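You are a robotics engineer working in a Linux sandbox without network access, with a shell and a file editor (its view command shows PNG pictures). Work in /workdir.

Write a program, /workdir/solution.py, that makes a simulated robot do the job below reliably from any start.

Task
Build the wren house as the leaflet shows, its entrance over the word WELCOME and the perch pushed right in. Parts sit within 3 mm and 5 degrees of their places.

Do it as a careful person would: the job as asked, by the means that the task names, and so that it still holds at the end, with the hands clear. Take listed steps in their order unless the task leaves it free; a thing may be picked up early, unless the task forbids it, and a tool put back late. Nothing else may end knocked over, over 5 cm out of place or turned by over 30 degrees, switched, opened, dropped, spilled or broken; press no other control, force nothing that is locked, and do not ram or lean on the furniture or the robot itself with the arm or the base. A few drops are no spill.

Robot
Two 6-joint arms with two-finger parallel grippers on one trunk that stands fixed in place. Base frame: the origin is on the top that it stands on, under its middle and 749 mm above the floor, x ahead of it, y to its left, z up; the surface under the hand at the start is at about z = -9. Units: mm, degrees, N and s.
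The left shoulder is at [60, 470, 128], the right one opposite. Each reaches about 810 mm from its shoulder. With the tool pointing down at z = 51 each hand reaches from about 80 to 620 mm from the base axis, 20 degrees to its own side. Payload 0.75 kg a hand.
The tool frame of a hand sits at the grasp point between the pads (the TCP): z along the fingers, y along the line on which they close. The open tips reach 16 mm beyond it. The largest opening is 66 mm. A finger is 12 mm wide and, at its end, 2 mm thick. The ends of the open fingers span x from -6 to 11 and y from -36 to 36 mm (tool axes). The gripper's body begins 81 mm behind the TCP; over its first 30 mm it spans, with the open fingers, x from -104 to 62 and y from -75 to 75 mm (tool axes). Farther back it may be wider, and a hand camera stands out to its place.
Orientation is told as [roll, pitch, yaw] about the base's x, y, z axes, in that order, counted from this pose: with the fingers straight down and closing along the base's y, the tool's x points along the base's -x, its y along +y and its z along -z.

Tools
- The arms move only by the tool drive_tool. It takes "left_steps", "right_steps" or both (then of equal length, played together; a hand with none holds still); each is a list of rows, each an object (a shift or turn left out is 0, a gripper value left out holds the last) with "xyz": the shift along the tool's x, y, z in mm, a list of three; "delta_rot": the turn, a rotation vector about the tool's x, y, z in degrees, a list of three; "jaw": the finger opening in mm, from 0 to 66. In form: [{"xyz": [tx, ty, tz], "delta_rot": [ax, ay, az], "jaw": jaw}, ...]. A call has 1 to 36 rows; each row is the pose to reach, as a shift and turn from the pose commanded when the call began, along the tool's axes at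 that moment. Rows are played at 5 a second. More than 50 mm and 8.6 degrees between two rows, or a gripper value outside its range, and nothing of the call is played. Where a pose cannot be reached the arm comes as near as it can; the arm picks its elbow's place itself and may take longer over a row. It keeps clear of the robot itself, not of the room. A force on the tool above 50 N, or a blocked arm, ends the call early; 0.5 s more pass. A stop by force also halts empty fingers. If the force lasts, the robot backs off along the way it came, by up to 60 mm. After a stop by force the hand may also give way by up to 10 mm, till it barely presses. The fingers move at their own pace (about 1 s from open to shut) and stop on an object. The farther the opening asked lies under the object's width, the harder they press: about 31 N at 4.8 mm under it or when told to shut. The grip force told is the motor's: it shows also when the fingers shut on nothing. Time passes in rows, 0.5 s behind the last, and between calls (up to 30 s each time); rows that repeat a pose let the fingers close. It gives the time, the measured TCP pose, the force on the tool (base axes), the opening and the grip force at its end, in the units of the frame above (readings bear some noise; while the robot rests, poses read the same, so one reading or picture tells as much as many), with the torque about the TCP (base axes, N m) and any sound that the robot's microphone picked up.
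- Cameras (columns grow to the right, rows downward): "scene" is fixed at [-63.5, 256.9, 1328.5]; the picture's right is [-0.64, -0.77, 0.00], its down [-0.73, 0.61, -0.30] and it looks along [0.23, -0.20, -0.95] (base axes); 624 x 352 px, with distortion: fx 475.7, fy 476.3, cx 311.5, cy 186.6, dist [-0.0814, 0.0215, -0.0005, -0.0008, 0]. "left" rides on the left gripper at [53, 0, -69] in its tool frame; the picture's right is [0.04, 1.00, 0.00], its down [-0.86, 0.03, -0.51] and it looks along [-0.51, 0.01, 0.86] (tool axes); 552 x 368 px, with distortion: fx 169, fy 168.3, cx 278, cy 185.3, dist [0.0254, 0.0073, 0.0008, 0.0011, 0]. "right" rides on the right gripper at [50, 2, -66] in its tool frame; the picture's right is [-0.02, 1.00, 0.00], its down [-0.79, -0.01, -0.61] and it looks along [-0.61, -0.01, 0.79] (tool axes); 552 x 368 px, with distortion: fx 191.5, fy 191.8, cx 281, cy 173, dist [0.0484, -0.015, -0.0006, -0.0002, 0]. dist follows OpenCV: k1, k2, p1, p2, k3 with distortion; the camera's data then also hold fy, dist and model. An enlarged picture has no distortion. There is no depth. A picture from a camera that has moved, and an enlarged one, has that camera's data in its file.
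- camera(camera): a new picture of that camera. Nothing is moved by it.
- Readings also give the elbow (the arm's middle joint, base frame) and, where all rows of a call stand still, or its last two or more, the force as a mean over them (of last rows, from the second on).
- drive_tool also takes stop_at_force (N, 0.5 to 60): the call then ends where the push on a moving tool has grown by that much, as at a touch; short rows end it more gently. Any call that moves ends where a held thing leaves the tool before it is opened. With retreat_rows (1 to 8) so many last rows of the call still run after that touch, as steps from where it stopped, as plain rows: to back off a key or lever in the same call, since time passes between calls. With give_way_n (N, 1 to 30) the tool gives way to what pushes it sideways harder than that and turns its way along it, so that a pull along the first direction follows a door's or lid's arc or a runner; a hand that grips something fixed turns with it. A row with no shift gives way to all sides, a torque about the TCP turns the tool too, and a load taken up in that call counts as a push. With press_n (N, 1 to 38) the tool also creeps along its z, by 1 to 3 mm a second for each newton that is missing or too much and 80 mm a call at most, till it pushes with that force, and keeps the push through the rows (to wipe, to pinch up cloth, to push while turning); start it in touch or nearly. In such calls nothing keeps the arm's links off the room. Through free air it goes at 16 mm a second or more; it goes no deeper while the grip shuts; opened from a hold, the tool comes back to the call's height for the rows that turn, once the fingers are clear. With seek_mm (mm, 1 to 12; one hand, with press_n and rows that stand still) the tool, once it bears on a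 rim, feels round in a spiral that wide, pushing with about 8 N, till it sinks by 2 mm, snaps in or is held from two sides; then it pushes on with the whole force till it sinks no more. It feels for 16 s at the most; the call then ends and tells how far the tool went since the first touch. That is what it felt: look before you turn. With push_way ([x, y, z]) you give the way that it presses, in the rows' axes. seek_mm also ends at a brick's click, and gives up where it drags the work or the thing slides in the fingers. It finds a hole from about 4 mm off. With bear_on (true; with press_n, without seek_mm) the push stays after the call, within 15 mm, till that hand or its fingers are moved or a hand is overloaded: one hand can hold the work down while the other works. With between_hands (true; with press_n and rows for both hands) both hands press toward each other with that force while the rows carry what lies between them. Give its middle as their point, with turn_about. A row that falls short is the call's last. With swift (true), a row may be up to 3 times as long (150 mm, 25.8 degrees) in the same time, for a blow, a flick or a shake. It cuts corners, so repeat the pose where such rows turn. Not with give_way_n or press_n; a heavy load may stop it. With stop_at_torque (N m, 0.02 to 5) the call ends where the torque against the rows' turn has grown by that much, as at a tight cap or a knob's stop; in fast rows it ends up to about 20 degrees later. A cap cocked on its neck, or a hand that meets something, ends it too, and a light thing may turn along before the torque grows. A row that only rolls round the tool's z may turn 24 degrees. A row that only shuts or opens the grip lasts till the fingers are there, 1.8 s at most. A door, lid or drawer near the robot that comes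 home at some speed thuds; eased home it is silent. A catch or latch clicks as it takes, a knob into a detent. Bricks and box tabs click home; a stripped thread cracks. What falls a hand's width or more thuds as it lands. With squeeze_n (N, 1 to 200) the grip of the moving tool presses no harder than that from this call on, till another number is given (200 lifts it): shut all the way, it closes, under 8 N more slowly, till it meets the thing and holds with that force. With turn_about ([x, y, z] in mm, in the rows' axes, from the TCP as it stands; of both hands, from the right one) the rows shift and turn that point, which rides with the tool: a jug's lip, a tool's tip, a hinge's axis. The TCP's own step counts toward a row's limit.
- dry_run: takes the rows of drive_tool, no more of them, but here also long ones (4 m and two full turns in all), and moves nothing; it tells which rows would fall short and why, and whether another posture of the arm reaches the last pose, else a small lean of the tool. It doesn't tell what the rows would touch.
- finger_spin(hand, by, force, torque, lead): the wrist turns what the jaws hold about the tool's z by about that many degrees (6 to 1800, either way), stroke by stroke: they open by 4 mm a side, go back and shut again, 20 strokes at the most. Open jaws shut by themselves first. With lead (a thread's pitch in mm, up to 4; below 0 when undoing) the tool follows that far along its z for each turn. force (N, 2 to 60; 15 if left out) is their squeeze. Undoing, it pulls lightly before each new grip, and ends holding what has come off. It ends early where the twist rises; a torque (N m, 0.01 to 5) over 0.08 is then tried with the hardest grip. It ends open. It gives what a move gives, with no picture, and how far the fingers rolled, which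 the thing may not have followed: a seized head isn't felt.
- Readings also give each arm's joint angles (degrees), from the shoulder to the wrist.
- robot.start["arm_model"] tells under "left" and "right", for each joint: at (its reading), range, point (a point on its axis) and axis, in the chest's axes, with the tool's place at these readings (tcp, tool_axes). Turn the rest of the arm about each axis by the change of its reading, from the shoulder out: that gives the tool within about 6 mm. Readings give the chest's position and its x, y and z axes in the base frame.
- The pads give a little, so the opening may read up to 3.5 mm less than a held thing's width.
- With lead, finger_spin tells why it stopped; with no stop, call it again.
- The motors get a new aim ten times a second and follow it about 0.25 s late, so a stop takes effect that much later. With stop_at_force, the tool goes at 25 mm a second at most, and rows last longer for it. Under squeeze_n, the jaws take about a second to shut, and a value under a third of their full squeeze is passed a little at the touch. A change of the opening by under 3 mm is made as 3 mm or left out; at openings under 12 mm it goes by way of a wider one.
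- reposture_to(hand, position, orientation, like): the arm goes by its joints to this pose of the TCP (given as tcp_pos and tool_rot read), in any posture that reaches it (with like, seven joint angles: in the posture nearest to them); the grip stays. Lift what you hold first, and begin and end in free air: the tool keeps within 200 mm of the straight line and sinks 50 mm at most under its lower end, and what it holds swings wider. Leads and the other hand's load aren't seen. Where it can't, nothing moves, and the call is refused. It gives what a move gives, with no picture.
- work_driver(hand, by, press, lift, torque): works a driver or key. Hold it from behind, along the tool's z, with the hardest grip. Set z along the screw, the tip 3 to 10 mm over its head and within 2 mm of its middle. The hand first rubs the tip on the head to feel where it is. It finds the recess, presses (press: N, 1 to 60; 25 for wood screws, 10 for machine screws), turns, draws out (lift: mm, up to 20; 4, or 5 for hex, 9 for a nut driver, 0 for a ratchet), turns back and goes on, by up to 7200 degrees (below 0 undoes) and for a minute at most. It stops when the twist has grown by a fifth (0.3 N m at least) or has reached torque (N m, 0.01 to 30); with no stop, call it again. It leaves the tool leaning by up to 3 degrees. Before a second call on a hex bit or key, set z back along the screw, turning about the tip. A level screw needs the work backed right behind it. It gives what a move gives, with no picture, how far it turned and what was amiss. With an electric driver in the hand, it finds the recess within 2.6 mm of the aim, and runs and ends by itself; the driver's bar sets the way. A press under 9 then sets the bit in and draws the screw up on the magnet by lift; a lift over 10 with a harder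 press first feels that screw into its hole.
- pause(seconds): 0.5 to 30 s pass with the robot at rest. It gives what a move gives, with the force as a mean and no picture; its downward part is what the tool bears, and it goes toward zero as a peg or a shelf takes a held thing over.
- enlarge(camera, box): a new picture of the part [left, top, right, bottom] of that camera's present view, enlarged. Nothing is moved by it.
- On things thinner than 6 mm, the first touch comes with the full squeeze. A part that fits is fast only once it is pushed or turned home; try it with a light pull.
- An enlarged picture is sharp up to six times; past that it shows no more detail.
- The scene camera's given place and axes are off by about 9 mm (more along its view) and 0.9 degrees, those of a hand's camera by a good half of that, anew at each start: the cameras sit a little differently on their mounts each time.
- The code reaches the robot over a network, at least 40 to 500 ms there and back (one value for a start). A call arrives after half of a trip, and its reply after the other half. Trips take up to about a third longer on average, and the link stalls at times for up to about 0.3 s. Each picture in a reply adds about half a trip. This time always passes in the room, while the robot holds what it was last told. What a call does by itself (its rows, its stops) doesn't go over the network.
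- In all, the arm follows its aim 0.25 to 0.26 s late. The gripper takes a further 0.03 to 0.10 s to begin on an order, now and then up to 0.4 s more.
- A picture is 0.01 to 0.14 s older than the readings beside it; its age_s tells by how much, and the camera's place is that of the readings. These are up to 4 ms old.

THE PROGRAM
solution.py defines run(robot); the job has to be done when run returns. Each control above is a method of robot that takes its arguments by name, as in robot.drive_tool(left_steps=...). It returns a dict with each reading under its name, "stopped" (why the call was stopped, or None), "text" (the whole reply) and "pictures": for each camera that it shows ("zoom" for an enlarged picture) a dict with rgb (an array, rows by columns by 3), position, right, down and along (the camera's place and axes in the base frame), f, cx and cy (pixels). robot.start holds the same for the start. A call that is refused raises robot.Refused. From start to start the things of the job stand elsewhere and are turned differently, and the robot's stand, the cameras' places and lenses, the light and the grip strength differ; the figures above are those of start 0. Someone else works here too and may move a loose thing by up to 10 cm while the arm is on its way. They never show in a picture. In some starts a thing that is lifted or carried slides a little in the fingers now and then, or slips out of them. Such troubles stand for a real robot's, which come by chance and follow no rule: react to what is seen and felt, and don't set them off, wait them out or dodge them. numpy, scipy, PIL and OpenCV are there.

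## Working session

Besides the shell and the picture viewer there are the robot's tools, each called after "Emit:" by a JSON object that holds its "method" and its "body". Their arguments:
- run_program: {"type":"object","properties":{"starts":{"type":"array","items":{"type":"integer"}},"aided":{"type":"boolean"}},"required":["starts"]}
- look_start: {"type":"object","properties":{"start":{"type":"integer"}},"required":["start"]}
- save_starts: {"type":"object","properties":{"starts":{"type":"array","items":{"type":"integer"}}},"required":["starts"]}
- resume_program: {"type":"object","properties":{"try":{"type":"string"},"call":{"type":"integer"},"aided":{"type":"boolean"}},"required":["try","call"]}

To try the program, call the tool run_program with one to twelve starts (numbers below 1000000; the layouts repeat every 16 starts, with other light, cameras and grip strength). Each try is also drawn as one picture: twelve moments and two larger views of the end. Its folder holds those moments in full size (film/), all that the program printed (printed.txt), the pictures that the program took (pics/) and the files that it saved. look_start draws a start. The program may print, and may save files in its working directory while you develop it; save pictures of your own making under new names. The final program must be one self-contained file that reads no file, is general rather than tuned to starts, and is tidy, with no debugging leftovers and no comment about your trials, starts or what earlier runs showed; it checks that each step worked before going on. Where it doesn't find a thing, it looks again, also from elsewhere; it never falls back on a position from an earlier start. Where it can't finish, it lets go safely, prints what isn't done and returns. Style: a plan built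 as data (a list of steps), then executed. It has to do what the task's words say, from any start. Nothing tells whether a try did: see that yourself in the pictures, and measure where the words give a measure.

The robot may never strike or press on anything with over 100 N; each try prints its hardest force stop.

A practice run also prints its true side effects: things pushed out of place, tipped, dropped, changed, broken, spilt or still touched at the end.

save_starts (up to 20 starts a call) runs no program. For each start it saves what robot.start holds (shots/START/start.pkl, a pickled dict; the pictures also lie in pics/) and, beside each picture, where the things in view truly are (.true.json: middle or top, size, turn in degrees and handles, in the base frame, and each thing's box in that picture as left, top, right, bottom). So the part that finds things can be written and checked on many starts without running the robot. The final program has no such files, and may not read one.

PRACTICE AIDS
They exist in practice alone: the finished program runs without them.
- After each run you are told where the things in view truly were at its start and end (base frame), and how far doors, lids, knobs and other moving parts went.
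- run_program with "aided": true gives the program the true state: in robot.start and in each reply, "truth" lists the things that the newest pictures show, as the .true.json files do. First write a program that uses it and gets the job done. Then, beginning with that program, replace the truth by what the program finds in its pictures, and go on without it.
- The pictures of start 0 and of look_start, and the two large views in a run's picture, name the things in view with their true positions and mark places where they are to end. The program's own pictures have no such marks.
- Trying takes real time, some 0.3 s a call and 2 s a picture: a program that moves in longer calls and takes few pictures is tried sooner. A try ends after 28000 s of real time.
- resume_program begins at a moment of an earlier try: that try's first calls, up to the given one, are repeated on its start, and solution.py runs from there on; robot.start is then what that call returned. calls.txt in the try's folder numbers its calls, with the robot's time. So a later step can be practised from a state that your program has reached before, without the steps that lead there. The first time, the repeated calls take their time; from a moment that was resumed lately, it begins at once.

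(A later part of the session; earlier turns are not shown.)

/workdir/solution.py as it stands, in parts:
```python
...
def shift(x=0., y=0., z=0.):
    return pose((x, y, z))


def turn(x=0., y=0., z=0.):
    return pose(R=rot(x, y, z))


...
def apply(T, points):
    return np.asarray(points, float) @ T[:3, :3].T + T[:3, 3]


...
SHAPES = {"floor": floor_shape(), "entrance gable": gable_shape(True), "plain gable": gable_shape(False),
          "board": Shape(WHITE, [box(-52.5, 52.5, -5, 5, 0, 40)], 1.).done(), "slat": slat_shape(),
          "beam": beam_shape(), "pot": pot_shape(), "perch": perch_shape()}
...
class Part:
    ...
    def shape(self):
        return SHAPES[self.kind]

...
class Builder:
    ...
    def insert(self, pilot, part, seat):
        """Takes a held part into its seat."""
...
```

```bash
cd /workdir; ls -la --time-style=full-iso . src dev pics 2>&1 | cut -c24-130 | grep -v -E " t[_0-9]" | head -120; echo; wc -l solution.py; tail -22 solution.py; cat src/*.py | cmp - solution.py && echo "solution.py = src"
```

```text
ent   4096 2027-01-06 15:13:28.699935088 +0000 .
ot    4096 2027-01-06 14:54:23.779886797 +0000 ..
ent   6702 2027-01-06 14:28:06.496314850 +0000 NOTES.md
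ent    401 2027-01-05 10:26:21.999226182 +0000 build.sh
ent    485 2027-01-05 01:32:19.470569855 +0000 cal27.pkl
ent   1615 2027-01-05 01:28:35.131199053 +0000 calfit.py
ent   1333 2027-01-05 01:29:24.084167199 +0000 calfit2.py
ent   1590 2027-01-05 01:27:17.134664666 +0000 camposes.py
ent   4096 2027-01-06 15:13:31.775935218 +0000 dev
ent    557 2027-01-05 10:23:51.744564848 +0000 drift.sh
ent   7234 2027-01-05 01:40:06.886979935 +0000 fitshape.py
ent   1981 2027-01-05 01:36:46.713048927 +0000 gf.py
ent   1246 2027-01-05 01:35:08.300691642 +0000 gv.py
ent   1251 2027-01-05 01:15:36.436292301 +0000 kin.py
ent    195 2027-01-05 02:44:34.993016958 +0000 l.sh
ent   1514 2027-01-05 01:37:43.664381482 +0000 lay.py
ent   2446 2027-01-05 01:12:08.355162987 +0000 lib0.py
ent    583 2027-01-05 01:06:20.153432208 +0000 mont.py
ent   4096 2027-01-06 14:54:52.679888016 +0000 old
ent    688 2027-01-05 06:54:32.977864459 +0000 p.sh
ent   4096 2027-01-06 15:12:25.999932443 +0000 pics
ent   2465 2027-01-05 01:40:06.886580495 +0000 pshapes.py
ent   4096 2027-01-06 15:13:28.699935088 +0000 runs
ent    888 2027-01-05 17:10:11.321263943 +0000 s.sh
ent   4096 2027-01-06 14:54:30.643887087 +0000 shots
ent    758 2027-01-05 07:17:52.414014336 +0000 slides.sh
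ent 116538 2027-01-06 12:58:40.424118724 +0000 solution.py
ent   4096 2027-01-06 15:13:31.771935218 +0000 src
ent   4096 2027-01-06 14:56:31.691892192 +0000 src_023
ent   4096 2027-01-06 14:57:39.647895059 +0000 src_024
ent   4096 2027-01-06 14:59:13.991899038 +0000 src_030
ent   4096 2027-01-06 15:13:31.775935218 +0000 src_031
ent   4096 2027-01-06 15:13:31.775935218 +0000 src_033
ent   4096 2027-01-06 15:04:20.127911950 +0000 src_037
ent   4096 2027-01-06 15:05:19.619914459 +0000 src_042
ent   4096 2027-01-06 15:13:31.775935218 +0000 src_045
ent   4096 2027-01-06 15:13:31.771935218 +0000 src_048
ent   4096 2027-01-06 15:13:34.459935331 +0000 src_052
ent   4096 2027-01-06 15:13:31.775935218 +0000 src_053
ent   4096 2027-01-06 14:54:22.496127718 +0000 start0
ent    178 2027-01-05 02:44:34.990458138 +0000 v.sh



nt    4096 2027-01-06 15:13:31.775935218 +0000 .
nt    4096 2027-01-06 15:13:28.699935088 +0000 ..
nt    4096 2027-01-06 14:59:43.859900298 +0000 cache
nt     760 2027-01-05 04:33:56.694276150 +0000 calls.py
nt 1590440 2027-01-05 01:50:12.539246472 +0000 cols.pkl
nt    3403 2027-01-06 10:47:16.713337700 +0000 common.py
nt    3079 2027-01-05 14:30:08.700912975 +0000 e1.py
nt    3646 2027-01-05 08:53:11.156174040 +0000 e2.py
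nt    1178 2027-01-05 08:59:51.682895229 +0000 e3.py
nt    2067 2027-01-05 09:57:00.140313986 +0000 e4.py
nt     414 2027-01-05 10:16:31.184462987 +0000 e5.py
nt    1663 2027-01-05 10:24:09.781152193 +0000 e6.py
nt    3792 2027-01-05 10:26:21.965136514 +0000 e7.py
nt     732 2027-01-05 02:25:30.208829503 +0000 ed.py
nt    7692 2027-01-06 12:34:08.020074786 +0000 hook.py
nt    1257 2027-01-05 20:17:10.458399495 +0000 lint.py
nt    1324 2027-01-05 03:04:10.345655962 +0000 servo.py
nt     687 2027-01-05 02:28:10.167329717 +0000 smoke.py
nt     925 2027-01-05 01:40:06.891665795 +0000 survey0.py
nt     757 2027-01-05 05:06:17.662539940 +0000 t.py
nt     527 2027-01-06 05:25:02.224313765 +0000 x173.py



nt   4096 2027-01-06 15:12:25.999932443 +0000 .
nt   4096 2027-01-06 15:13:28.699935088 +0000 ..
nt 621667 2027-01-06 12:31:50.540059884 +0000 a.png
nt 375679 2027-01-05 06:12:02.644280540 +0000 b.png
nt 478523 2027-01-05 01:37:43.811219106 +0000 lay.png



nt  4096 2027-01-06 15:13:31.771935218 +0000 .
nt  4096 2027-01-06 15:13:28.699935088 +0000 ..
nt  6914 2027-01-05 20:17:20.703313124 +0000 a_geom.py
nt  4011 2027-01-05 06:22:46.886077410 +0000 b_parts.py
nt  7435 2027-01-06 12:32:30.910958174 +0000 c_arm.py
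nt  4527 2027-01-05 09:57:00.186191164 +0000 d_vision.py
nt 20131 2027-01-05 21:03:06.437191406 +0000 e_world.py
nt 16493 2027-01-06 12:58:40.413362244 +0000 f_survey.py
nt  9709 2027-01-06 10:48:38.416081590 +0000 g_plan.py
nt 47318 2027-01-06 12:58:40.412580045 +0000 h_job.py

2264 solution.py
                if tries:
                    self.recover(afresh=tries % 2 == 0)
                return getattr(self, step.action)(step.seat)
            except self.setbacks() as trouble:
                obstacle = str(trouble)
                print(f"Setback at '{step.title}': {obstacle}")
        return obstacle

    def withdraw(self):
        with suppress(*self.setbacks()):
            self.empty_hands()
        self.park_both()


def run(robot):
    builder = Builder(robot)
    for done, step in enumerate(PLAN):
        obstacle = builder.carry_out(step)
        if obstacle:
            print(f"Stopped: {obstacle}. Not done: " + "; ".join(step.title for step in PLAN[done:]))
            break
    builder.withdraw()
solution.py = src
```

```bash
cd /workdir; md5sum solution.py; cat > dev/endcheck.py <<'E'
import numpy as np,sys
sys.path.insert(0,'/workdir'); import solution as S
from scipy.optimize import least_squares
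seats=[st.seat for st in S.PLAN if st.seat]
def nominal(seat):
    h=S.SHAPES[seat.kind].hull; return S.apply(seat.place,(h.min(0)+h.max(0))/2+(0,0,S.PEG_HEIGHT/2*(seat.kind=='beam')))
names={'e':'entrance gable','p':'plain gable','b':'board','s':'slat','beam':'beam','pot':'pot','perch':'perch'}
def check(n,d):
    pts=[(names[k],np.array(p,float)) for k in names for p in (d[k] if isinstance(d[k],list) else [d[k]])]
    h=S.SHAPES['floor'].hull; fm=(h.min(0)+h.max(0))/2+(0,0,S.FLOOR_PEG_HEIGHT/2)
    def res(v):
        T=S.shift(*v[:3])@S.turn(z=v[3]); out=[S.apply(T,fm*v[4])-d['f']]
        for k,p in pts: out.append(min((S.apply(T,nominal(s)*v[4])-p for s in seats if s.kind==k),key=np.linalg.norm))
        return np.array(out)
    v=least_squares(lambda v:res(v).ravel(),[*d['f'],0,1]).x; r=res(v); e=np.linalg.norm(r,axis=1)
    print(n,'scale %.3f'%v[4],'worst %.1f mm (%s)'%(e.max(),(['floor']+[k for k,_ in pts])[e.argmax()]),'perch out by %.1f'%(r[-1,1]-r[1,1]))
E
cat > dev/endpics.py <<'E'
import sys,glob,cv2,numpy as np
rows=[]
for d in sys.argv[2:]:
    fs=sorted(glob.glob(d+'/pics/*.png'),key=lambda f:int(f.split('/')[-1].split('_')[0]))[-4:]
    r=[]
    for f in fs:
        im=cv2.imread(f); k=min(400/im.shape[1],270/im.shape[0]); im=cv2.resize(im,None,fx=k,fy=k,interpolation=cv2.INTER_AREA)
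        c=np.zeros((270,400,3),np.uint8); c[:im.shape[0],:im.shape[1]]=im[:270,:400]
        cv2.putText(c,d.split('start')[1],(4,20),0,0.7,(0,255,255),2); r.append(c)
    rows.append(np.hstack(r))
cv2.imwrite(sys.argv[1],np.vstack(rows))
E
cd dev; python3 - <<'E'
from endcheck import check
D={
226:dict(f=(261,-23,8),e=(261,-64,73),p=(261,48,73),b=[(316,-8,31),(206,-8,71),(206,-8,31)],s=[(198,-8,101),(325,-8,101),(232,-8,125),(291,-8,125)],beam=(261,-8,140),pot=(261,-8,168),perch=(261,-86,51)),
230:dict(f=(254,12,12),e=(255,-29,76),p=(253,82,76),b=[(308,28,34),(200,26,75),(200,26,34)],s=[(225,26,128),(284,27,128),(191,26,104),(317,28,104)],beam=(254,27,143),pot=(254,26,170),perch=(256,-50,54)),
232:dict(f=(254,10,8),e=(254,-29,68),p=(254,77,68),b=[(203,24,29),(306,24,29),(203,24,67),(306,24,67)],s=[(226,24,117),(282,24,117),(314,25,95),(194,23,95)],beam=(254,24,131),pot=(254,24,157),perch=(255,-49,48)),
234:dict(f=(253,46,16),e=(253,5,79),p=(254,116,79),b=[(307,61,38),(199,61,38),(199,61,78)],s=[(316,60,107),(190,61,107),(224,61,131),(282,61,131)],beam=(253,61,146),pot=(254,61,173),perch=(252,-16,57)),
235:dict(f=(258,9,12),e=(258,-32,75),p=(257,79,75),b=[(204,23,74),(204,23,34),(312,24,34)],s=[(195,23,104),(229,23,127),(287,24,127),(321,24,104)],beam=(258,24,142),pot=(258,24,169),perch=(258,-54,54)),
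237:dict(f=(250,40,15),e=(250,-2,81),p=(249,113,81),b=[(306,56,38),(193,55,80),(193,55,38)],s=[(315,56,111),(184,55,111),(280,56,135),(219,55,135)],beam=(250,55,150),pot=(250,55,178),perch=(250,-25,59)),
}
for n,d in D.items(): check(n,d)
E
```

```text
58b750369b4911657e2abcaf3f9c0ab8  solution.py
226 scale 1.012 worst 1.4 mm (plain gable) perch out by 0.3
230 scale 1.002 worst 1.6 mm (plain gable) perch out by -0.5
232 scale 0.949 worst 1.6 mm (slat) perch out by -0.4
234 scale 0.998 worst 1.5 mm (plain gable) perch out by -0.5
235 scale 0.999 worst 1.3 mm (plain gable) perch out by 0.5
237 scale 1.039 worst 1.3 mm (entrance gable) perch out by 0.7
```

Emit:
{"method": "run_program", "body": {"starts": [241,243,244,245,246,248,250,251,254,255]}}

```text
start 241: the program ran to its end; ended at 1197 s after 898 calls; force stops 0; side effects: none; picture: runs/055_start241/film.png
truly, at the start (base frame, mm): wren house floor middle [368.0, -30.0, 12.0], turned -87.0 degrees; entrance gable middle [388.0, 279.0, 66.0], turned 90.0 degrees; plain gable middle [454.0, 280.0, 66.0], turned -90.0 degrees; side board middle [341.0, 259.0, 24.0], turned -83.0 degrees; side board middle [317.0, 214.0, 24.0], turned 90.0 degrees; side board middle [256.0, 344.0, 24.0], turned -90.0 degrees; side board middle [256.0, 214.0, 24.0], turned -90.0 degrees; roof slat middle [421.0, -142.0, 15.0], turned 93.0 degrees; roof slat middle [412.0, -231.0, 15.0], turned 94.0 degrees; roof slat middle [416.0, -296.0, 15.0], turned 93.0 degrees; roof slat middle [413.0, -361.0, 15.0], turned 88.0 degrees; ridge beam middle [241.0, -227.0, 24.0], turned 90.0 degrees; chimney pot middle [282.0, -265.0, 21.0], turned 73.0 degrees; perch middle [278.0, -328.0, 9.0], turned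 100.0 degrees; roof rack middle [360.0, -261.0, 3.0], turned -90.0 degrees; wall rack middle [352.0, 279.0, 6.0], turned -90.0 degrees
truly, at the end (base frame, mm): wren house floor middle [252.0, 7.0, 12.0], turned 1.0 degrees; entrance gable middle [252.0, -35.0, 76.0], turned 1.0 degrees; plain gable middle [251.0, 78.0, 76.0], turned -179.0 degrees; side board middle [197.0, 21.0, 75.0], turned 91.0 degrees; side board middle [197.0, 21.0, 34.0], turned 91.0 degrees; side board middle [306.0, 22.0, 34.0], turned -89.0 degrees; roof slat middle [316.0, 22.0, 105.0], turned -179.0 degrees; roof slat middle [188.0, 21.0, 105.0], turned -179.0 degrees; roof slat middle [222.0, 21.0, 129.0], turned -179.0 degrees; roof slat middle [282.0, 22.0, 129.0], turned 1.0 degrees; ridge beam middle [252.0, 22.0, 144.0], turned -89.0 degrees; chimney pot middle [252.0, 22.0, 171.0], turned -15.0 degrees; perch middle [253.0, -56.0, 55.0], turned 1.0 degrees; wall rack middle [352.0, 279.0, 6.0], turned -90.0 degrees; roof rack middle [360.0, -261.0, 3.0], turned -90.0 degrees

start 243: the program ran to its end; ended at 1550 s after 990 calls; force stops 0; side effects: none; picture: runs/055_start243/film.png
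truly, at the start (base frame, mm): wren house floor middle [308.0, 5.0, 7.0], turned -87.0 degrees; entrance gable middle [341.0, 277.0, 63.0], turned 93.0 degrees; plain gable middle [409.0, 281.0, 63.0], turned -87.0 degrees; side board middle [264.0, 340.0, 19.0], turned 93.0 degrees; side board middle [343.0, 183.0, 19.0], turned 10.0 degrees; side board middle [202.0, 336.0, 19.0], turned -87.0 degrees; side board middle [209.0, 203.0, 19.0], turned -87.0 degrees; roof slat middle [392.0, -138.0, 10.0], turned 93.0 degrees; roof slat middle [396.0, -200.0, 10.0], turned 94.0 degrees; roof slat middle [399.0, -262.0, 10.0], turned 94.0 degrees; roof slat middle [403.0, -324.0, 10.0], turned 91.0 degrees; ridge beam middle [227.0, -221.0, 20.0], turned 86.0 degrees; chimney pot middle [284.0, -250.0, 17.0], turned -125.0 degrees; perch middle [274.0, -328.0, 4.0], turned 92.0 degrees; wall rack middle [305.0, 275.0, 1.0], turned -87.0 degrees; wren house leaflet middle [583.0, 20.0, 123.0], turned -87.0 degrees
truly, at the end (base frame, mm): wren house floor middle [258.0, 14.0, 7.0], turned -1.0 degrees; entrance gable middle [258.0, -28.0, 73.0], turned -1.0 degrees; plain gable middle [259.0, 88.0, 73.0], turned 179.0 degrees; side board middle [315.0, 29.0, 30.0], turned 89.0 degrees; side board middle [202.0, 30.0, 72.0], turned -91.0 degrees; side board middle [202.0, 30.0, 30.0], turned 89.0 degrees; roof slat middle [289.0, 29.0, 127.0], turned 0.0 degrees; roof slat middle [193.0, 30.0, 103.0], turned 180.0 degrees; roof slat middle [228.0, 30.0, 127.0], turned 180.0 degrees; roof slat middle [324.0, 29.0, 103.0], turned 0.0 degrees; ridge beam middle [258.0, 30.0, 143.0], turned -91.0 degrees; chimney pot middle [258.0, 30.0, 171.0], turned -64.0 degrees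; perch middle [258.0, -51.0, 51.0], turned -1.0 degrees; wall rack middle [304.0, 275.0, 1.0], turned -87.0 degrees; roof rack middle [337.0, -232.0, -2.0], turned -86.0 degrees

start 244: the program ran to its end; ended at 1109 s after 901 calls; force stops 0; side effects: none; picture: runs/055_start244/film.png
truly, at the start (base frame, mm): wren house floor middle [405.0, 14.0, 7.0], turned -97.0 degrees; entrance gable middle [428.0, 275.0, 57.0], turned 83.0 degrees; plain gable middle [488.0, 268.0, 57.0], turned -97.0 degrees; side board middle [370.0, 343.0, 18.0], turned 83.0 degrees; side board middle [391.0, 270.0, 18.0], turned 93.0 degrees; side board middle [314.0, 349.0, 18.0], turned -97.0 degrees; side board middle [300.0, 230.0, 18.0], turned -97.0 degrees; roof slat middle [390.0, -182.0, 11.0], turned 85.0 degrees; roof slat middle [397.0, -238.0, 11.0], turned 83.0 degrees; roof slat middle [390.0, -297.0, 11.0], turned 83.0 degrees; roof slat middle [366.0, -364.0, 11.0], turned 75.0 degrees; ridge beam middle [228.0, -222.0, 19.0], turned 86.0 degrees; chimney pot middle [268.0, -261.0, 16.0], turned -17.0 degrees; perch middle [237.0, -335.0, 5.0], turned -97.0 degrees; roof rack middle [333.0, -260.0, -1.0], turned -97.0 degrees; wall rack middle [396.0, 279.0, 1.0], turned -97.0 degrees
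truly, at the end (base frame, mm): wren house floor middle [260.0, 4.0, 7.0], turned 0.0 degrees; entrance gable middle [260.0, -34.0, 66.0], turned 0.0 degrees; plain gable middle [260.0, 70.0, 66.0], turned 180.0 degrees; side board middle [209.0, 19.0, 65.0], turned -90.0 degrees; side board middle [311.0, 18.0, 65.0], turned 90.0 degrees; side board middle [311.0, 18.0, 28.0], turned -90.0 degrees; side board middle [210.0, 19.0, 28.0], turned -90.0 degrees; roof slat middle [287.0, 18.0, 115.0], turned 180.0 degrees; roof slat middle [233.0, 19.0, 115.0], turned 0.0 degrees; roof slat middle [201.0, 19.0, 93.0], turned 180.0 degrees; roof slat middle [319.0, 18.0, 93.0], turned 0.0 degrees; ridge beam middle [260.0, 18.0, 129.0], turned -90.0 degrees; chimney pot middle [260.0, 18.0, 154.0], turned -106.0 degrees; perch middle [260.0, -54.0, 46.0], turned 0.0 degrees; wall rack middle [396.0, 279.0, 1.0], turned -97.0 degrees; roof rack middle [333.0, -260.0, -1.0], turned -97.0 degrees

start 245: the program ran to its end; ended at 1282 s after 1116 calls; force stops 0; side effects: none; picture: runs/055_start245/film.png
truly, at the start (base frame, mm): wren house floor middle [383.0, -80.0, 7.0], turned -110.0 degrees; entrance gable middle [432.0, 215.0, 57.0], turned 85.0 degrees; plain gable middle [493.0, 210.0, 57.0], turned -95.0 degrees; side board middle [371.0, 281.0, 18.0], turned 85.0 degrees; side board middle [398.0, 233.0, 18.0], turned -95.0 degrees; side board middle [314.0, 285.0, 18.0], turned -95.0 degrees; side board middle [156.0, 174.0, 10.0], turned 15.0 degrees; roof slat middle [413.0, -222.0, 11.0], turned 93.0 degrees; roof slat middle [415.0, -285.0, 11.0], turned 85.0 degrees; roof slat middle [406.0, -343.0, 11.0], turned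 90.0 degrees; roof slat middle [433.0, -412.0, 11.0], turned 84.0 degrees; ridge beam middle [245.0, -281.0, 19.0], turned 77.0 degrees; chimney pot middle [300.0, -254.0, 16.0], turned 8.0 degrees; perch middle [259.0, -400.0, 5.0], turned 85.0 degrees; wall rack middle [399.0, 218.0, 1.0], turned -95.0 degrees; roof rack middle [360.0, -321.0, -1.0], turned -95.0 degrees
truly, at the end (base frame, mm): wren house floor middle [258.0, 2.0, 7.0], turned -1.0 degrees; entrance gable middle [258.0, -37.0, 67.0], turned -1.0 degrees; plain gable middle [259.0, 68.0, 67.0], turned 179.0 degrees; side board middle [208.0, 16.0, 65.0], turned -91.0 degrees; side board middle [310.0, 15.0, 65.0], turned -91.0 degrees; side board middle [208.0, 16.0, 27.0], turned -91.0 degrees; side board middle [310.0, 15.0, 27.0], turned -91.0 degrees; roof slat middle [199.0, 16.0, 93.0], turned -1.0 degrees; roof slat middle [286.0, 15.0, 116.0], turned 179.0 degrees; roof slat middle [231.0, 16.0, 116.0], turned 179.0 degrees; roof slat middle [318.0, 15.0, 93.0], turned -1.0 degrees; ridge beam middle [259.0, 16.0, 130.0], turned 89.0 degrees; chimney pot middle [259.0, 15.0, 155.0], turned 22.0 degrees; perch middle [258.0, -57.0, 47.0], turned -1.0 degrees; roof rack middle [360.0, -321.0, -1.0], turned -95.0 degrees; wall rack middle [399.0, 218.0, 1.0], turned -95.0 degrees

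start 246: the program ran to its end; ended at 1105 s after 931 calls; force stops 0; side effects: none; picture: runs/055_start246/film.png
truly, at the start (base frame, mm): wren house floor middle [395.0, 16.0, 12.0], turned -169.0 degrees; entrance gable middle [458.0, 302.0, 66.0], turned 91.0 degrees; plain gable middle [393.0, 301.0, 66.0], turned 90.0 degrees; side board middle [344.0, 316.0, 24.0], turned -88.0 degrees; side board middle [324.0, 237.0, 24.0], turned 90.0 degrees; side board middle [262.0, 364.0, 24.0], turned -90.0 degrees; side board middle [264.0, 236.0, 24.0], turned -90.0 degrees; roof slat middle [430.0, -155.0, 17.0], turned 93.0 degrees; roof slat middle [430.0, -215.0, 17.0], turned 90.0 degrees; roof slat middle [422.0, -287.0, 17.0], turned 77.0 degrees; roof slat middle [430.0, -351.0, 17.0], turned 73.0 degrees; ridge beam middle [254.0, -209.0, 25.0], turned 98.0 degrees; chimney pot middle [288.0, -142.0, 22.0], turned -49.0 degrees; perch middle [274.0, -328.0, 10.0], turned -93.0 degrees; roof rack middle [366.0, -244.0, 4.0], turned -90.0 degrees; wall rack middle [358.0, 301.0, 6.0], turned -90.0 degrees
truly, at the end (base frame, mm): wren house floor middle [250.0, 12.0, 12.0], turned 1.0 degrees; entrance gable middle [252.0, -29.0, 76.0], turned 1.0 degrees; plain gable middle [249.0, 82.0, 76.0], turned -179.0 degrees; side board middle [196.0, 25.0, 34.0], turned -88.0 degrees; side board middle [304.0, 28.0, 34.0], turned -89.0 degrees; side board middle [196.0, 25.0, 75.0], turned 91.0 degrees; roof slat middle [221.0, 26.0, 128.0], turned 1.0 degrees; roof slat middle [279.0, 28.0, 128.0], turned -179.0 degrees; roof slat middle [187.0, 25.0, 104.0], turned 1.0 degrees; roof slat middle [313.0, 28.0, 104.0], turned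 1.0 degrees; ridge beam middle [250.0, 27.0, 143.0], turned 91.0 degrees; chimney pot middle [250.0, 27.0, 170.0], turned -47.0 degrees; perch middle [252.0, -50.0, 55.0], turned 1.0 degrees; wall rack middle [358.0, 301.0, 6.0], turned -90.0 degrees; roof rack middle [366.0, -243.0, 4.0], turned -90.0 degrees

start 248: the program ran to its end; ended at 1079 s after 880 calls; force stops 0; side effects: none; picture: runs/055_start248/film.png
truly, at the start (base frame, mm): wren house floor middle [437.0, -15.0, 8.0], turned 176.0 degrees; entrance gable middle [384.0, 269.0, 59.0], turned 95.0 degrees; plain gable middle [446.0, 275.0, 59.0], turned -85.0 degrees; side board middle [313.0, 324.0, 19.0], turned 95.0 degrees; side board middle [324.0, 203.0, 19.0], turned 95.0 degrees; side board middle [256.0, 319.0, 19.0], turned -85.0 degrees; side board middle [267.0, 198.0, 19.0], turned -85.0 degrees; roof slat middle [454.0, -168.0, 14.0], turned 98.0 degrees; roof slat middle [469.0, -222.0, 14.0], turned 101.0 degrees; roof slat middle [478.0, -302.0, 14.0], turned 88.0 degrees; roof slat middle [474.0, -383.0, 14.0], turned -76.0 degrees; ridge beam middle [255.0, -252.0, 13.0], turned 95.0 degrees; chimney pot middle [349.0, -193.0, 18.0], turned 50.0 degrees; perch middle [325.0, -353.0, 7.0], turned 83.0 degrees; wall rack middle [351.0, 266.0, 2.0], turned -85.0 degrees; roof rack middle [408.0, -271.0, 1.0], turned -83.0 degrees
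truly, at the end (base frame, mm): wren house floor middle [260.0, 9.0, 8.0], turned 1.0 degrees; entrance gable middle [261.0, -30.0, 68.0], turned 1.0 degrees; plain gable middle [259.0, 76.0, 68.0], turned -179.0 degrees; side board middle [208.0, 22.0, 29.0], turned 91.0 degrees; side board middle [311.0, 24.0, 29.0], turned 91.0 degrees; side board middle [209.0, 22.0, 67.0], turned 91.0 degrees; side board middle [311.0, 24.0, 67.0], turned 91.0 degrees; roof slat middle [232.0, 23.0, 117.0], turned -179.0 degrees; roof slat middle [288.0, 23.0, 117.0], turned -179.0 degrees; roof slat middle [319.0, 24.0, 95.0], turned -179.0 degrees; roof slat middle [200.0, 22.0, 95.0], turned 1.0 degrees; ridge beam middle [260.0, 23.0, 131.0], turned 91.0 degrees; chimney pot middle [260.0, 23.0, 157.0], turned 111.0 degrees; perch middle [261.0, -50.0, 48.0], turned 1.0 degrees; wall rack middle [349.0, 266.0, 2.0], turned -85.0 degrees; roof rack middle [409.0, -268.0, 1.0], turned -84.0 degrees

start 250: the program ran to its end; ended at 1315 s after 942 calls; force stops 0; side effects: none; picture: runs/055_start250/film.png
truly, at the start (base frame, mm): wren house floor middle [350.0, 12.0, 16.0], turned -88.0 degrees; entrance gable middle [391.0, 300.0, 69.0], turned 83.0 degrees; plain gable middle [455.0, 292.0, 69.0], turned -97.0 degrees; side board middle [395.0, 189.0, 28.0], turned -16.0 degrees; side board middle [314.0, 245.0, 28.0], turned 83.0 degrees; side board middle [269.0, 379.0, 28.0], turned -97.0 degrees; side board middle [254.0, 252.0, 28.0], turned -97.0 degrees; roof slat middle [386.0, -136.0, 21.0], turned 77.0 degrees; roof slat middle [365.0, -207.0, 21.0], turned 92.0 degrees; roof slat middle [368.0, -270.0, 21.0], turned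 97.0 degrees; roof slat middle [321.0, -334.0, 21.0], turned 88.0 degrees; ridge beam middle [201.0, -182.0, 29.0], turned 83.0 degrees; chimney pot middle [228.0, -256.0, 26.0], turned 118.0 degrees; perch middle [188.0, -295.0, 14.0], turned 89.0 degrees; roof rack middle [298.0, -233.0, 8.0], turned -97.0 degrees; wall rack middle [356.0, 304.0, 10.0], turned -97.0 degrees
truly, at the end (base frame, mm): wren house floor middle [255.0, 41.0, 16.0], turned 0.0 degrees; entrance gable middle [255.0, 1.0, 79.0], turned 0.0 degrees; plain gable middle [256.0, 112.0, 79.0], turned 180.0 degrees; side board middle [309.0, 56.0, 38.0], turned -90.0 degrees; side board middle [201.0, 56.0, 78.0], turned 90.0 degrees; side board middle [201.0, 57.0, 38.0], turned 90.0 degrees; roof slat middle [318.0, 55.0, 107.0], turned 180.0 degrees; roof slat middle [193.0, 57.0, 107.0], turned 180.0 degrees; roof slat middle [226.0, 56.0, 131.0], turned 0.0 degrees; roof slat middle [285.0, 56.0, 131.0], turned 180.0 degrees; ridge beam middle [255.0, 56.0, 146.0], turned 90.0 degrees; chimney pot middle [255.0, 57.0, 173.0], turned 175.0 degrees; perch middle [255.0, -21.0, 58.0], turned -1.0 degrees; wall rack middle [355.0, 304.0, 10.0], turned -97.0 degrees; roof rack middle [296.0, -239.0, 8.0], turned -98.0 degrees

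start 251: the program ran to its end; ended at 1067 s after 938 calls; force stops 0; side effects: none; picture: runs/055_start251/film.png
truly, at the start (base frame, mm): wren house floor middle [353.0, 23.0, 12.0], turned -92.0 degrees; entrance gable middle [391.0, 300.0, 65.0], turned 89.0 degrees; plain gable middle [456.0, 299.0, 65.0], turned -91.0 degrees; side board middle [322.0, 365.0, 24.0], turned 89.0 degrees; side board middle [387.0, 189.0, 24.0], turned -10.0 degrees; side board middle [262.0, 366.0, 24.0], turned -91.0 degrees; side board middle [260.0, 238.0, 24.0], turned -91.0 degrees; roof slat middle [416.0, -151.0, 16.0], turned -84.0 degrees; roof slat middle [410.0, -216.0, 16.0], turned 89.0 degrees; roof slat middle [400.0, -273.0, 16.0], turned 93.0 degrees; roof slat middle [414.0, -345.0, 16.0], turned 94.0 degrees; ridge beam middle [227.0, -219.0, 24.0], turned 96.0 degrees; chimney pot middle [298.0, -202.0, 21.0], turned 119.0 degrees; perch middle [259.0, -330.0, 9.0], turned 81.0 degrees; roof rack middle [343.0, -245.0, 3.0], turned -91.0 degrees; wall rack middle [356.0, 300.0, 6.0], turned -91.0 degrees
truly, at the end (base frame, mm): wren house floor middle [258.0, 10.0, 12.0], turned 0.0 degrees; entrance gable middle [258.0, -30.0, 75.0], turned 0.0 degrees; plain gable middle [257.0, 81.0, 75.0], turned -180.0 degrees; side board middle [312.0, 26.0, 34.0], turned 90.0 degrees; side board middle [204.0, 25.0, 34.0], turned -90.0 degrees; side board middle [312.0, 26.0, 74.0], turned 90.0 degrees; side board middle [204.0, 25.0, 74.0], turned 90.0 degrees; roof slat middle [195.0, 25.0, 104.0], turned 0.0 degrees; roof slat middle [287.0, 26.0, 127.0], turned -180.0 degrees; roof slat middle [229.0, 25.0, 127.0], turned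 -180.0 degrees; roof slat middle [321.0, 26.0, 104.0], turned 0.0 degrees; ridge beam middle [257.0, 25.0, 142.0], turned 90.0 degrees; chimney pot middle [257.0, 25.0, 169.0], turned 179.0 degrees; perch middle [258.0, -52.0, 53.0], turned 1.0 degrees; wall rack middle [356.0, 300.0, 6.0], turned -91.0 degrees; roof rack middle [343.0, -244.0, 3.0], turned -90.0 degrees

start 254: the program ran to its end; ended at 1208 s after 889 calls; force stops 0; side effects: none; picture: runs/055_start254/film.png
truly, at the start (base frame, mm): wren house floor middle [383.0, -23.0, 8.0], turned 85.0 degrees; entrance gable middle [397.0, 283.0, 65.0], turned 86.0 degrees; plain gable middle [467.0, 278.0, 65.0], turned -94.0 degrees; side board middle [327.0, 355.0, 21.0], turned 86.0 degrees; side board middle [319.0, 219.0, 21.0], turned 86.0 degrees; side board middle [263.0, 359.0, 21.0], turned -94.0 degrees; side board middle [255.0, 223.0, 21.0], turned -94.0 degrees; roof slat middle [388.0, -160.0, 13.0], turned 89.0 degrees; roof slat middle [393.0, -229.0, 13.0], turned 86.0 degrees; roof slat middle [389.0, -288.0, 13.0], turned 85.0 degrees; roof slat middle [398.0, -351.0, 13.0], turned 84.0 degrees; ridge beam middle [217.0, -218.0, 22.0], turned 86.0 degrees; chimney pot middle [257.0, -149.0, 19.0], turned -84.0 degrees; perch middle [238.0, -349.0, 6.0], turned 106.0 degrees; roof rack middle [332.0, -254.0, -1.0], turned -94.0 degrees; wall rack middle [360.0, 285.0, 2.0], turned -94.0 degrees
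truly, at the end (base frame, mm): wren house floor middle [253.0, 9.0, 8.0], turned 1.0 degrees; entrance gable middle [254.0, -35.0, 76.0], turned 1.0 degrees; plain gable middle [252.0, 84.0, 76.0], turned -179.0 degrees; side board middle [195.0, 24.0, 75.0], turned -89.0 degrees; side board middle [311.0, 25.0, 32.0], turned 91.0 degrees; side board middle [195.0, 24.0, 32.0], turned 91.0 degrees; roof slat middle [320.0, 26.0, 106.0], turned 1.0 degrees; roof slat middle [284.0, 25.0, 131.0], turned -179.0 degrees; roof slat middle [222.0, 25.0, 131.0], turned 1.0 degrees; roof slat middle [186.0, 24.0, 106.0], turned 1.0 degrees; ridge beam middle [253.0, 25.0, 147.0], turned -89.0 degrees; chimney pot middle [253.0, 25.0, 176.0], turned -83.0 degrees; perch middle [254.0, -58.0, 53.0], turned 1.0 degrees; wall rack middle [360.0, 285.0, 2.0], turned -94.0 degrees; roof rack middle [331.0, -256.0, -1.0], turned -94.0 degrees

start 255: the program ran to its end; ended at 1126 s after 843 calls; force stops 0; side effects: none; picture: runs/055_start255/film.png
truly, at the start (base frame, mm): wren house floor middle [342.0, -51.0, 11.0], turned -92.0 degrees; entrance gable middle [395.0, 250.0, 64.0], turned 85.0 degrees; plain gable middle [459.0, 245.0, 64.0], turned -95.0 degrees; side board middle [331.0, 320.0, 23.0], turned 85.0 degrees; side board middle [424.0, 196.0, 23.0], turned 89.0 degrees; side board middle [272.0, 325.0, 23.0], turned -95.0 degrees; side board middle [261.0, 199.0, 23.0], turned -95.0 degrees; roof slat middle [379.0, -188.0, 15.0], turned 80.0 degrees; roof slat middle [378.0, -252.0, 15.0], turned -96.0 degrees; roof slat middle [389.0, -315.0, 15.0], turned 78.0 degrees; roof slat middle [358.0, -402.0, 15.0], turned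 73.0 degrees; ridge beam middle [215.0, -239.0, 24.0], turned 83.0 degrees; chimney pot middle [264.0, -210.0, 21.0], turned -174.0 degrees; perch middle [224.0, -363.0, 9.0], turned 85.0 degrees; roof rack middle [317.0, -285.0, 3.0], turned -95.0 degrees; wall rack middle [360.0, 253.0, 5.0], turned -95.0 degrees
truly, at the end (base frame, mm): wren house floor middle [253.0, 3.0, 11.0], turned 0.0 degrees; entrance gable middle [253.0, -37.0, 74.0], turned 0.0 degrees; plain gable middle [253.0, 73.0, 74.0], turned 180.0 degrees; side board middle [307.0, 18.0, 33.0], turned -90.0 degrees; side board middle [200.0, 19.0, 33.0], turned 90.0 degrees; side board middle [200.0, 19.0, 73.0], turned 90.0 degrees; roof slat middle [191.0, 19.0, 102.0], turned 180.0 degrees; roof slat middle [282.0, 18.0, 126.0], turned 0.0 degrees; roof slat middle [224.0, 18.0, 126.0], turned 0.0 degrees; roof slat middle [316.0, 18.0, 102.0], turned 0.0 degrees; ridge beam middle [253.0, 18.0, 140.0], turned 90.0 degrees; chimney pot middle [253.0, 18.0, 167.0], turned -114.0 degrees; perch middle [253.0, -58.0, 53.0], turned 0.0 degrees; roof rack middle [317.0, -287.0, 3.0], turned -95.0 degrees; wall rack middle [360.0, 253.0, 5.0], turned -95.0 degrees
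```

```bash
cd /workdir; md5sum solution.py runs/055_start241/solution.py; cat runs/055_*/printed.txt | head; cd dev; python3 - <<'E'
from endcheck import check
D={
241:dict(f=(252,7,12),e=(252,-35,76),p=(251,78,76),b=[(197,21,75),(197,21,34),(306,22,34)],s=[(316,22,105),(188,21,105),(222,21,129),(282,22,129)],beam=(252,22,144),pot=(252,22,171),perch=(253,-56,55)),
243:dict(f=(258,14,7),e=(258,-28,73),p=(259,88,73),b=[(315,29,30),(202,30,72),(202,30,30)],s=[(289,29,127),(193,30,103),(228,30,127),(324,29,103)],beam=(258,30,143),pot=(258,30,171),perch=(258,-51,51)),
244:dict(f=(260,4,7),e=(260,-34,66),p=(260,70,66),b=[(209,19,65),(311,18,65),(311,18,28),(210,19,28)],s=[(287,18,115),(233,19,115),(201,19,93),(319,18,93)],beam=(260,18,129),pot=(260,18,154),perch=(260,-54,46)),
245:dict(f=(258,2,7),e=(258,-37,67),p=(259,68,67),b=[(208,16,65),(310,15,65),(208,16,27),(310,15,27)],s=[(199,16,93),(286,15,116),(231,16,116),(318,15,93)],beam=(259,16,130),pot=(259,15,155),perch=(258,-57,47)),
246:dict(f=(250,12,12),e=(252,-29,76),p=(249,82,76),b=[(196,25,34),(304,28,34),(196,25,75)],s=[(221,26,128),(279,28,128),(187,25,104),(313,28,104)],beam=(250,27,143),pot=(250,27,170),perch=(252,-50,55)),
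248:dict(f=(260,9,8),e=(261,-30,68),p=(259,76,68),b=[(208,22,29),(311,24,29),(209,22,67),(311,24,67)],s=[(232,23,117),(288,23,117),(319,24,95),(200,22,95)],beam=(260,23,131),pot=(260,23,157),perch=(261,-50,48)),
250:dict(f=(255,41,16),e=(255,1,79),p=(256,112,79),b=[(309,56,38),(201,56,78),(201,57,38)],s=[(318,55,107),(193,57,107),(226,56,131),(285,56,131)],beam=(255,56,146),pot=(255,57,173),perch=(255,-21,58)),
251:dict(f=(258,10,12),e=(258,-30,75),p=(257,81,75),b=[(312,26,34),(204,25,34),(312,26,74),(204,25,74)],s=[(195,25,104),(287,26,127),(229,25,127),(321,26,104)],beam=(257,25,142),pot=(257,25,169),perch=(258,-52,53)),
254:dict(f=(253,9,8),e=(254,-35,76),p=(252,84,76),b=[(195,24,75),(311,25,32),(195,24,32)],s=[(320,26,106),(284,25,131),(222,25,131),(186,24,106)],beam=(253,25,147),pot=(253,25,176),perch=(254,-58,53)),
255:dict(f=(253,3,11),e=(253,-37,74),p=(253,73,74),b=[(307,18,33),(200,19,33),(200,19,73)],s=[(191,19,102),(282,18,126),(224,18,126),(316,18,102)],beam=(253,18,140),pot=(253,18,167),perch=(253,-58,53)),
}
for n,d in D.items(): check(n,d)
E
cd ..; python3 dev/endpics.py pics/e1.png $(ls -d runs/055_* | head -5); python3 dev/endpics.py pics/e2.png $(ls -d runs/055_* | tail -5)
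f=$(ls runs/055_start241/pics/*.json | sed -n 150p); echo $f; cat $f | tr -d ' \n' | cut -c1-500; echo; cut -d' ' -f4- runs/055_*/calls.txt | sort | uniq -c | sort -rn | head
```

```text
58b750369b4911657e2abcaf3f9c0ab8  solution.py
58b750369b4911657e2abcaf3f9c0ab8  runs/055_start241/solution.py
241 scale 1.013 worst 1.5 mm (perch) perch out by -0.8
243 scale 1.043 worst 1.3 mm (entrance gable) perch out by 0.6
244 scale 0.936 worst 1.5 mm (plain gable) perch out by -0.1
245 scale 0.944 worst 1.4 mm (slat) perch out by -0.3
246 scale 1.001 worst 1.5 mm (plain gable) perch out by -0.5
248 scale 0.947 worst 1.3 mm (slat) perch out by -0.4
250 scale 0.998 worst 1.4 mm (slat) perch out by 0.5
251 scale 1.000 worst 1.3 mm (slat) perch out by 0.5
254 scale 1.067 worst 1.3 mm (plain gable) perch out by 0.1
255 scale 0.991 worst 1.5 mm (plain gable) perch out by -0.3
runs/055_start241/pics/423_zoom.json
{"position":[192.5,61.0,204.5],"right":[0.9926,0.1139,0.0432],"down":[0.0669,-0.8058,0.5884],"along":[0.1018,-0.5811,-0.8074],"f":279.1,"cx":291.0,"cy":244.7,"age_s":0.049}

   3223 enlarge
   3016 reposture_to
   2856 drive_tool
    233 camera
```

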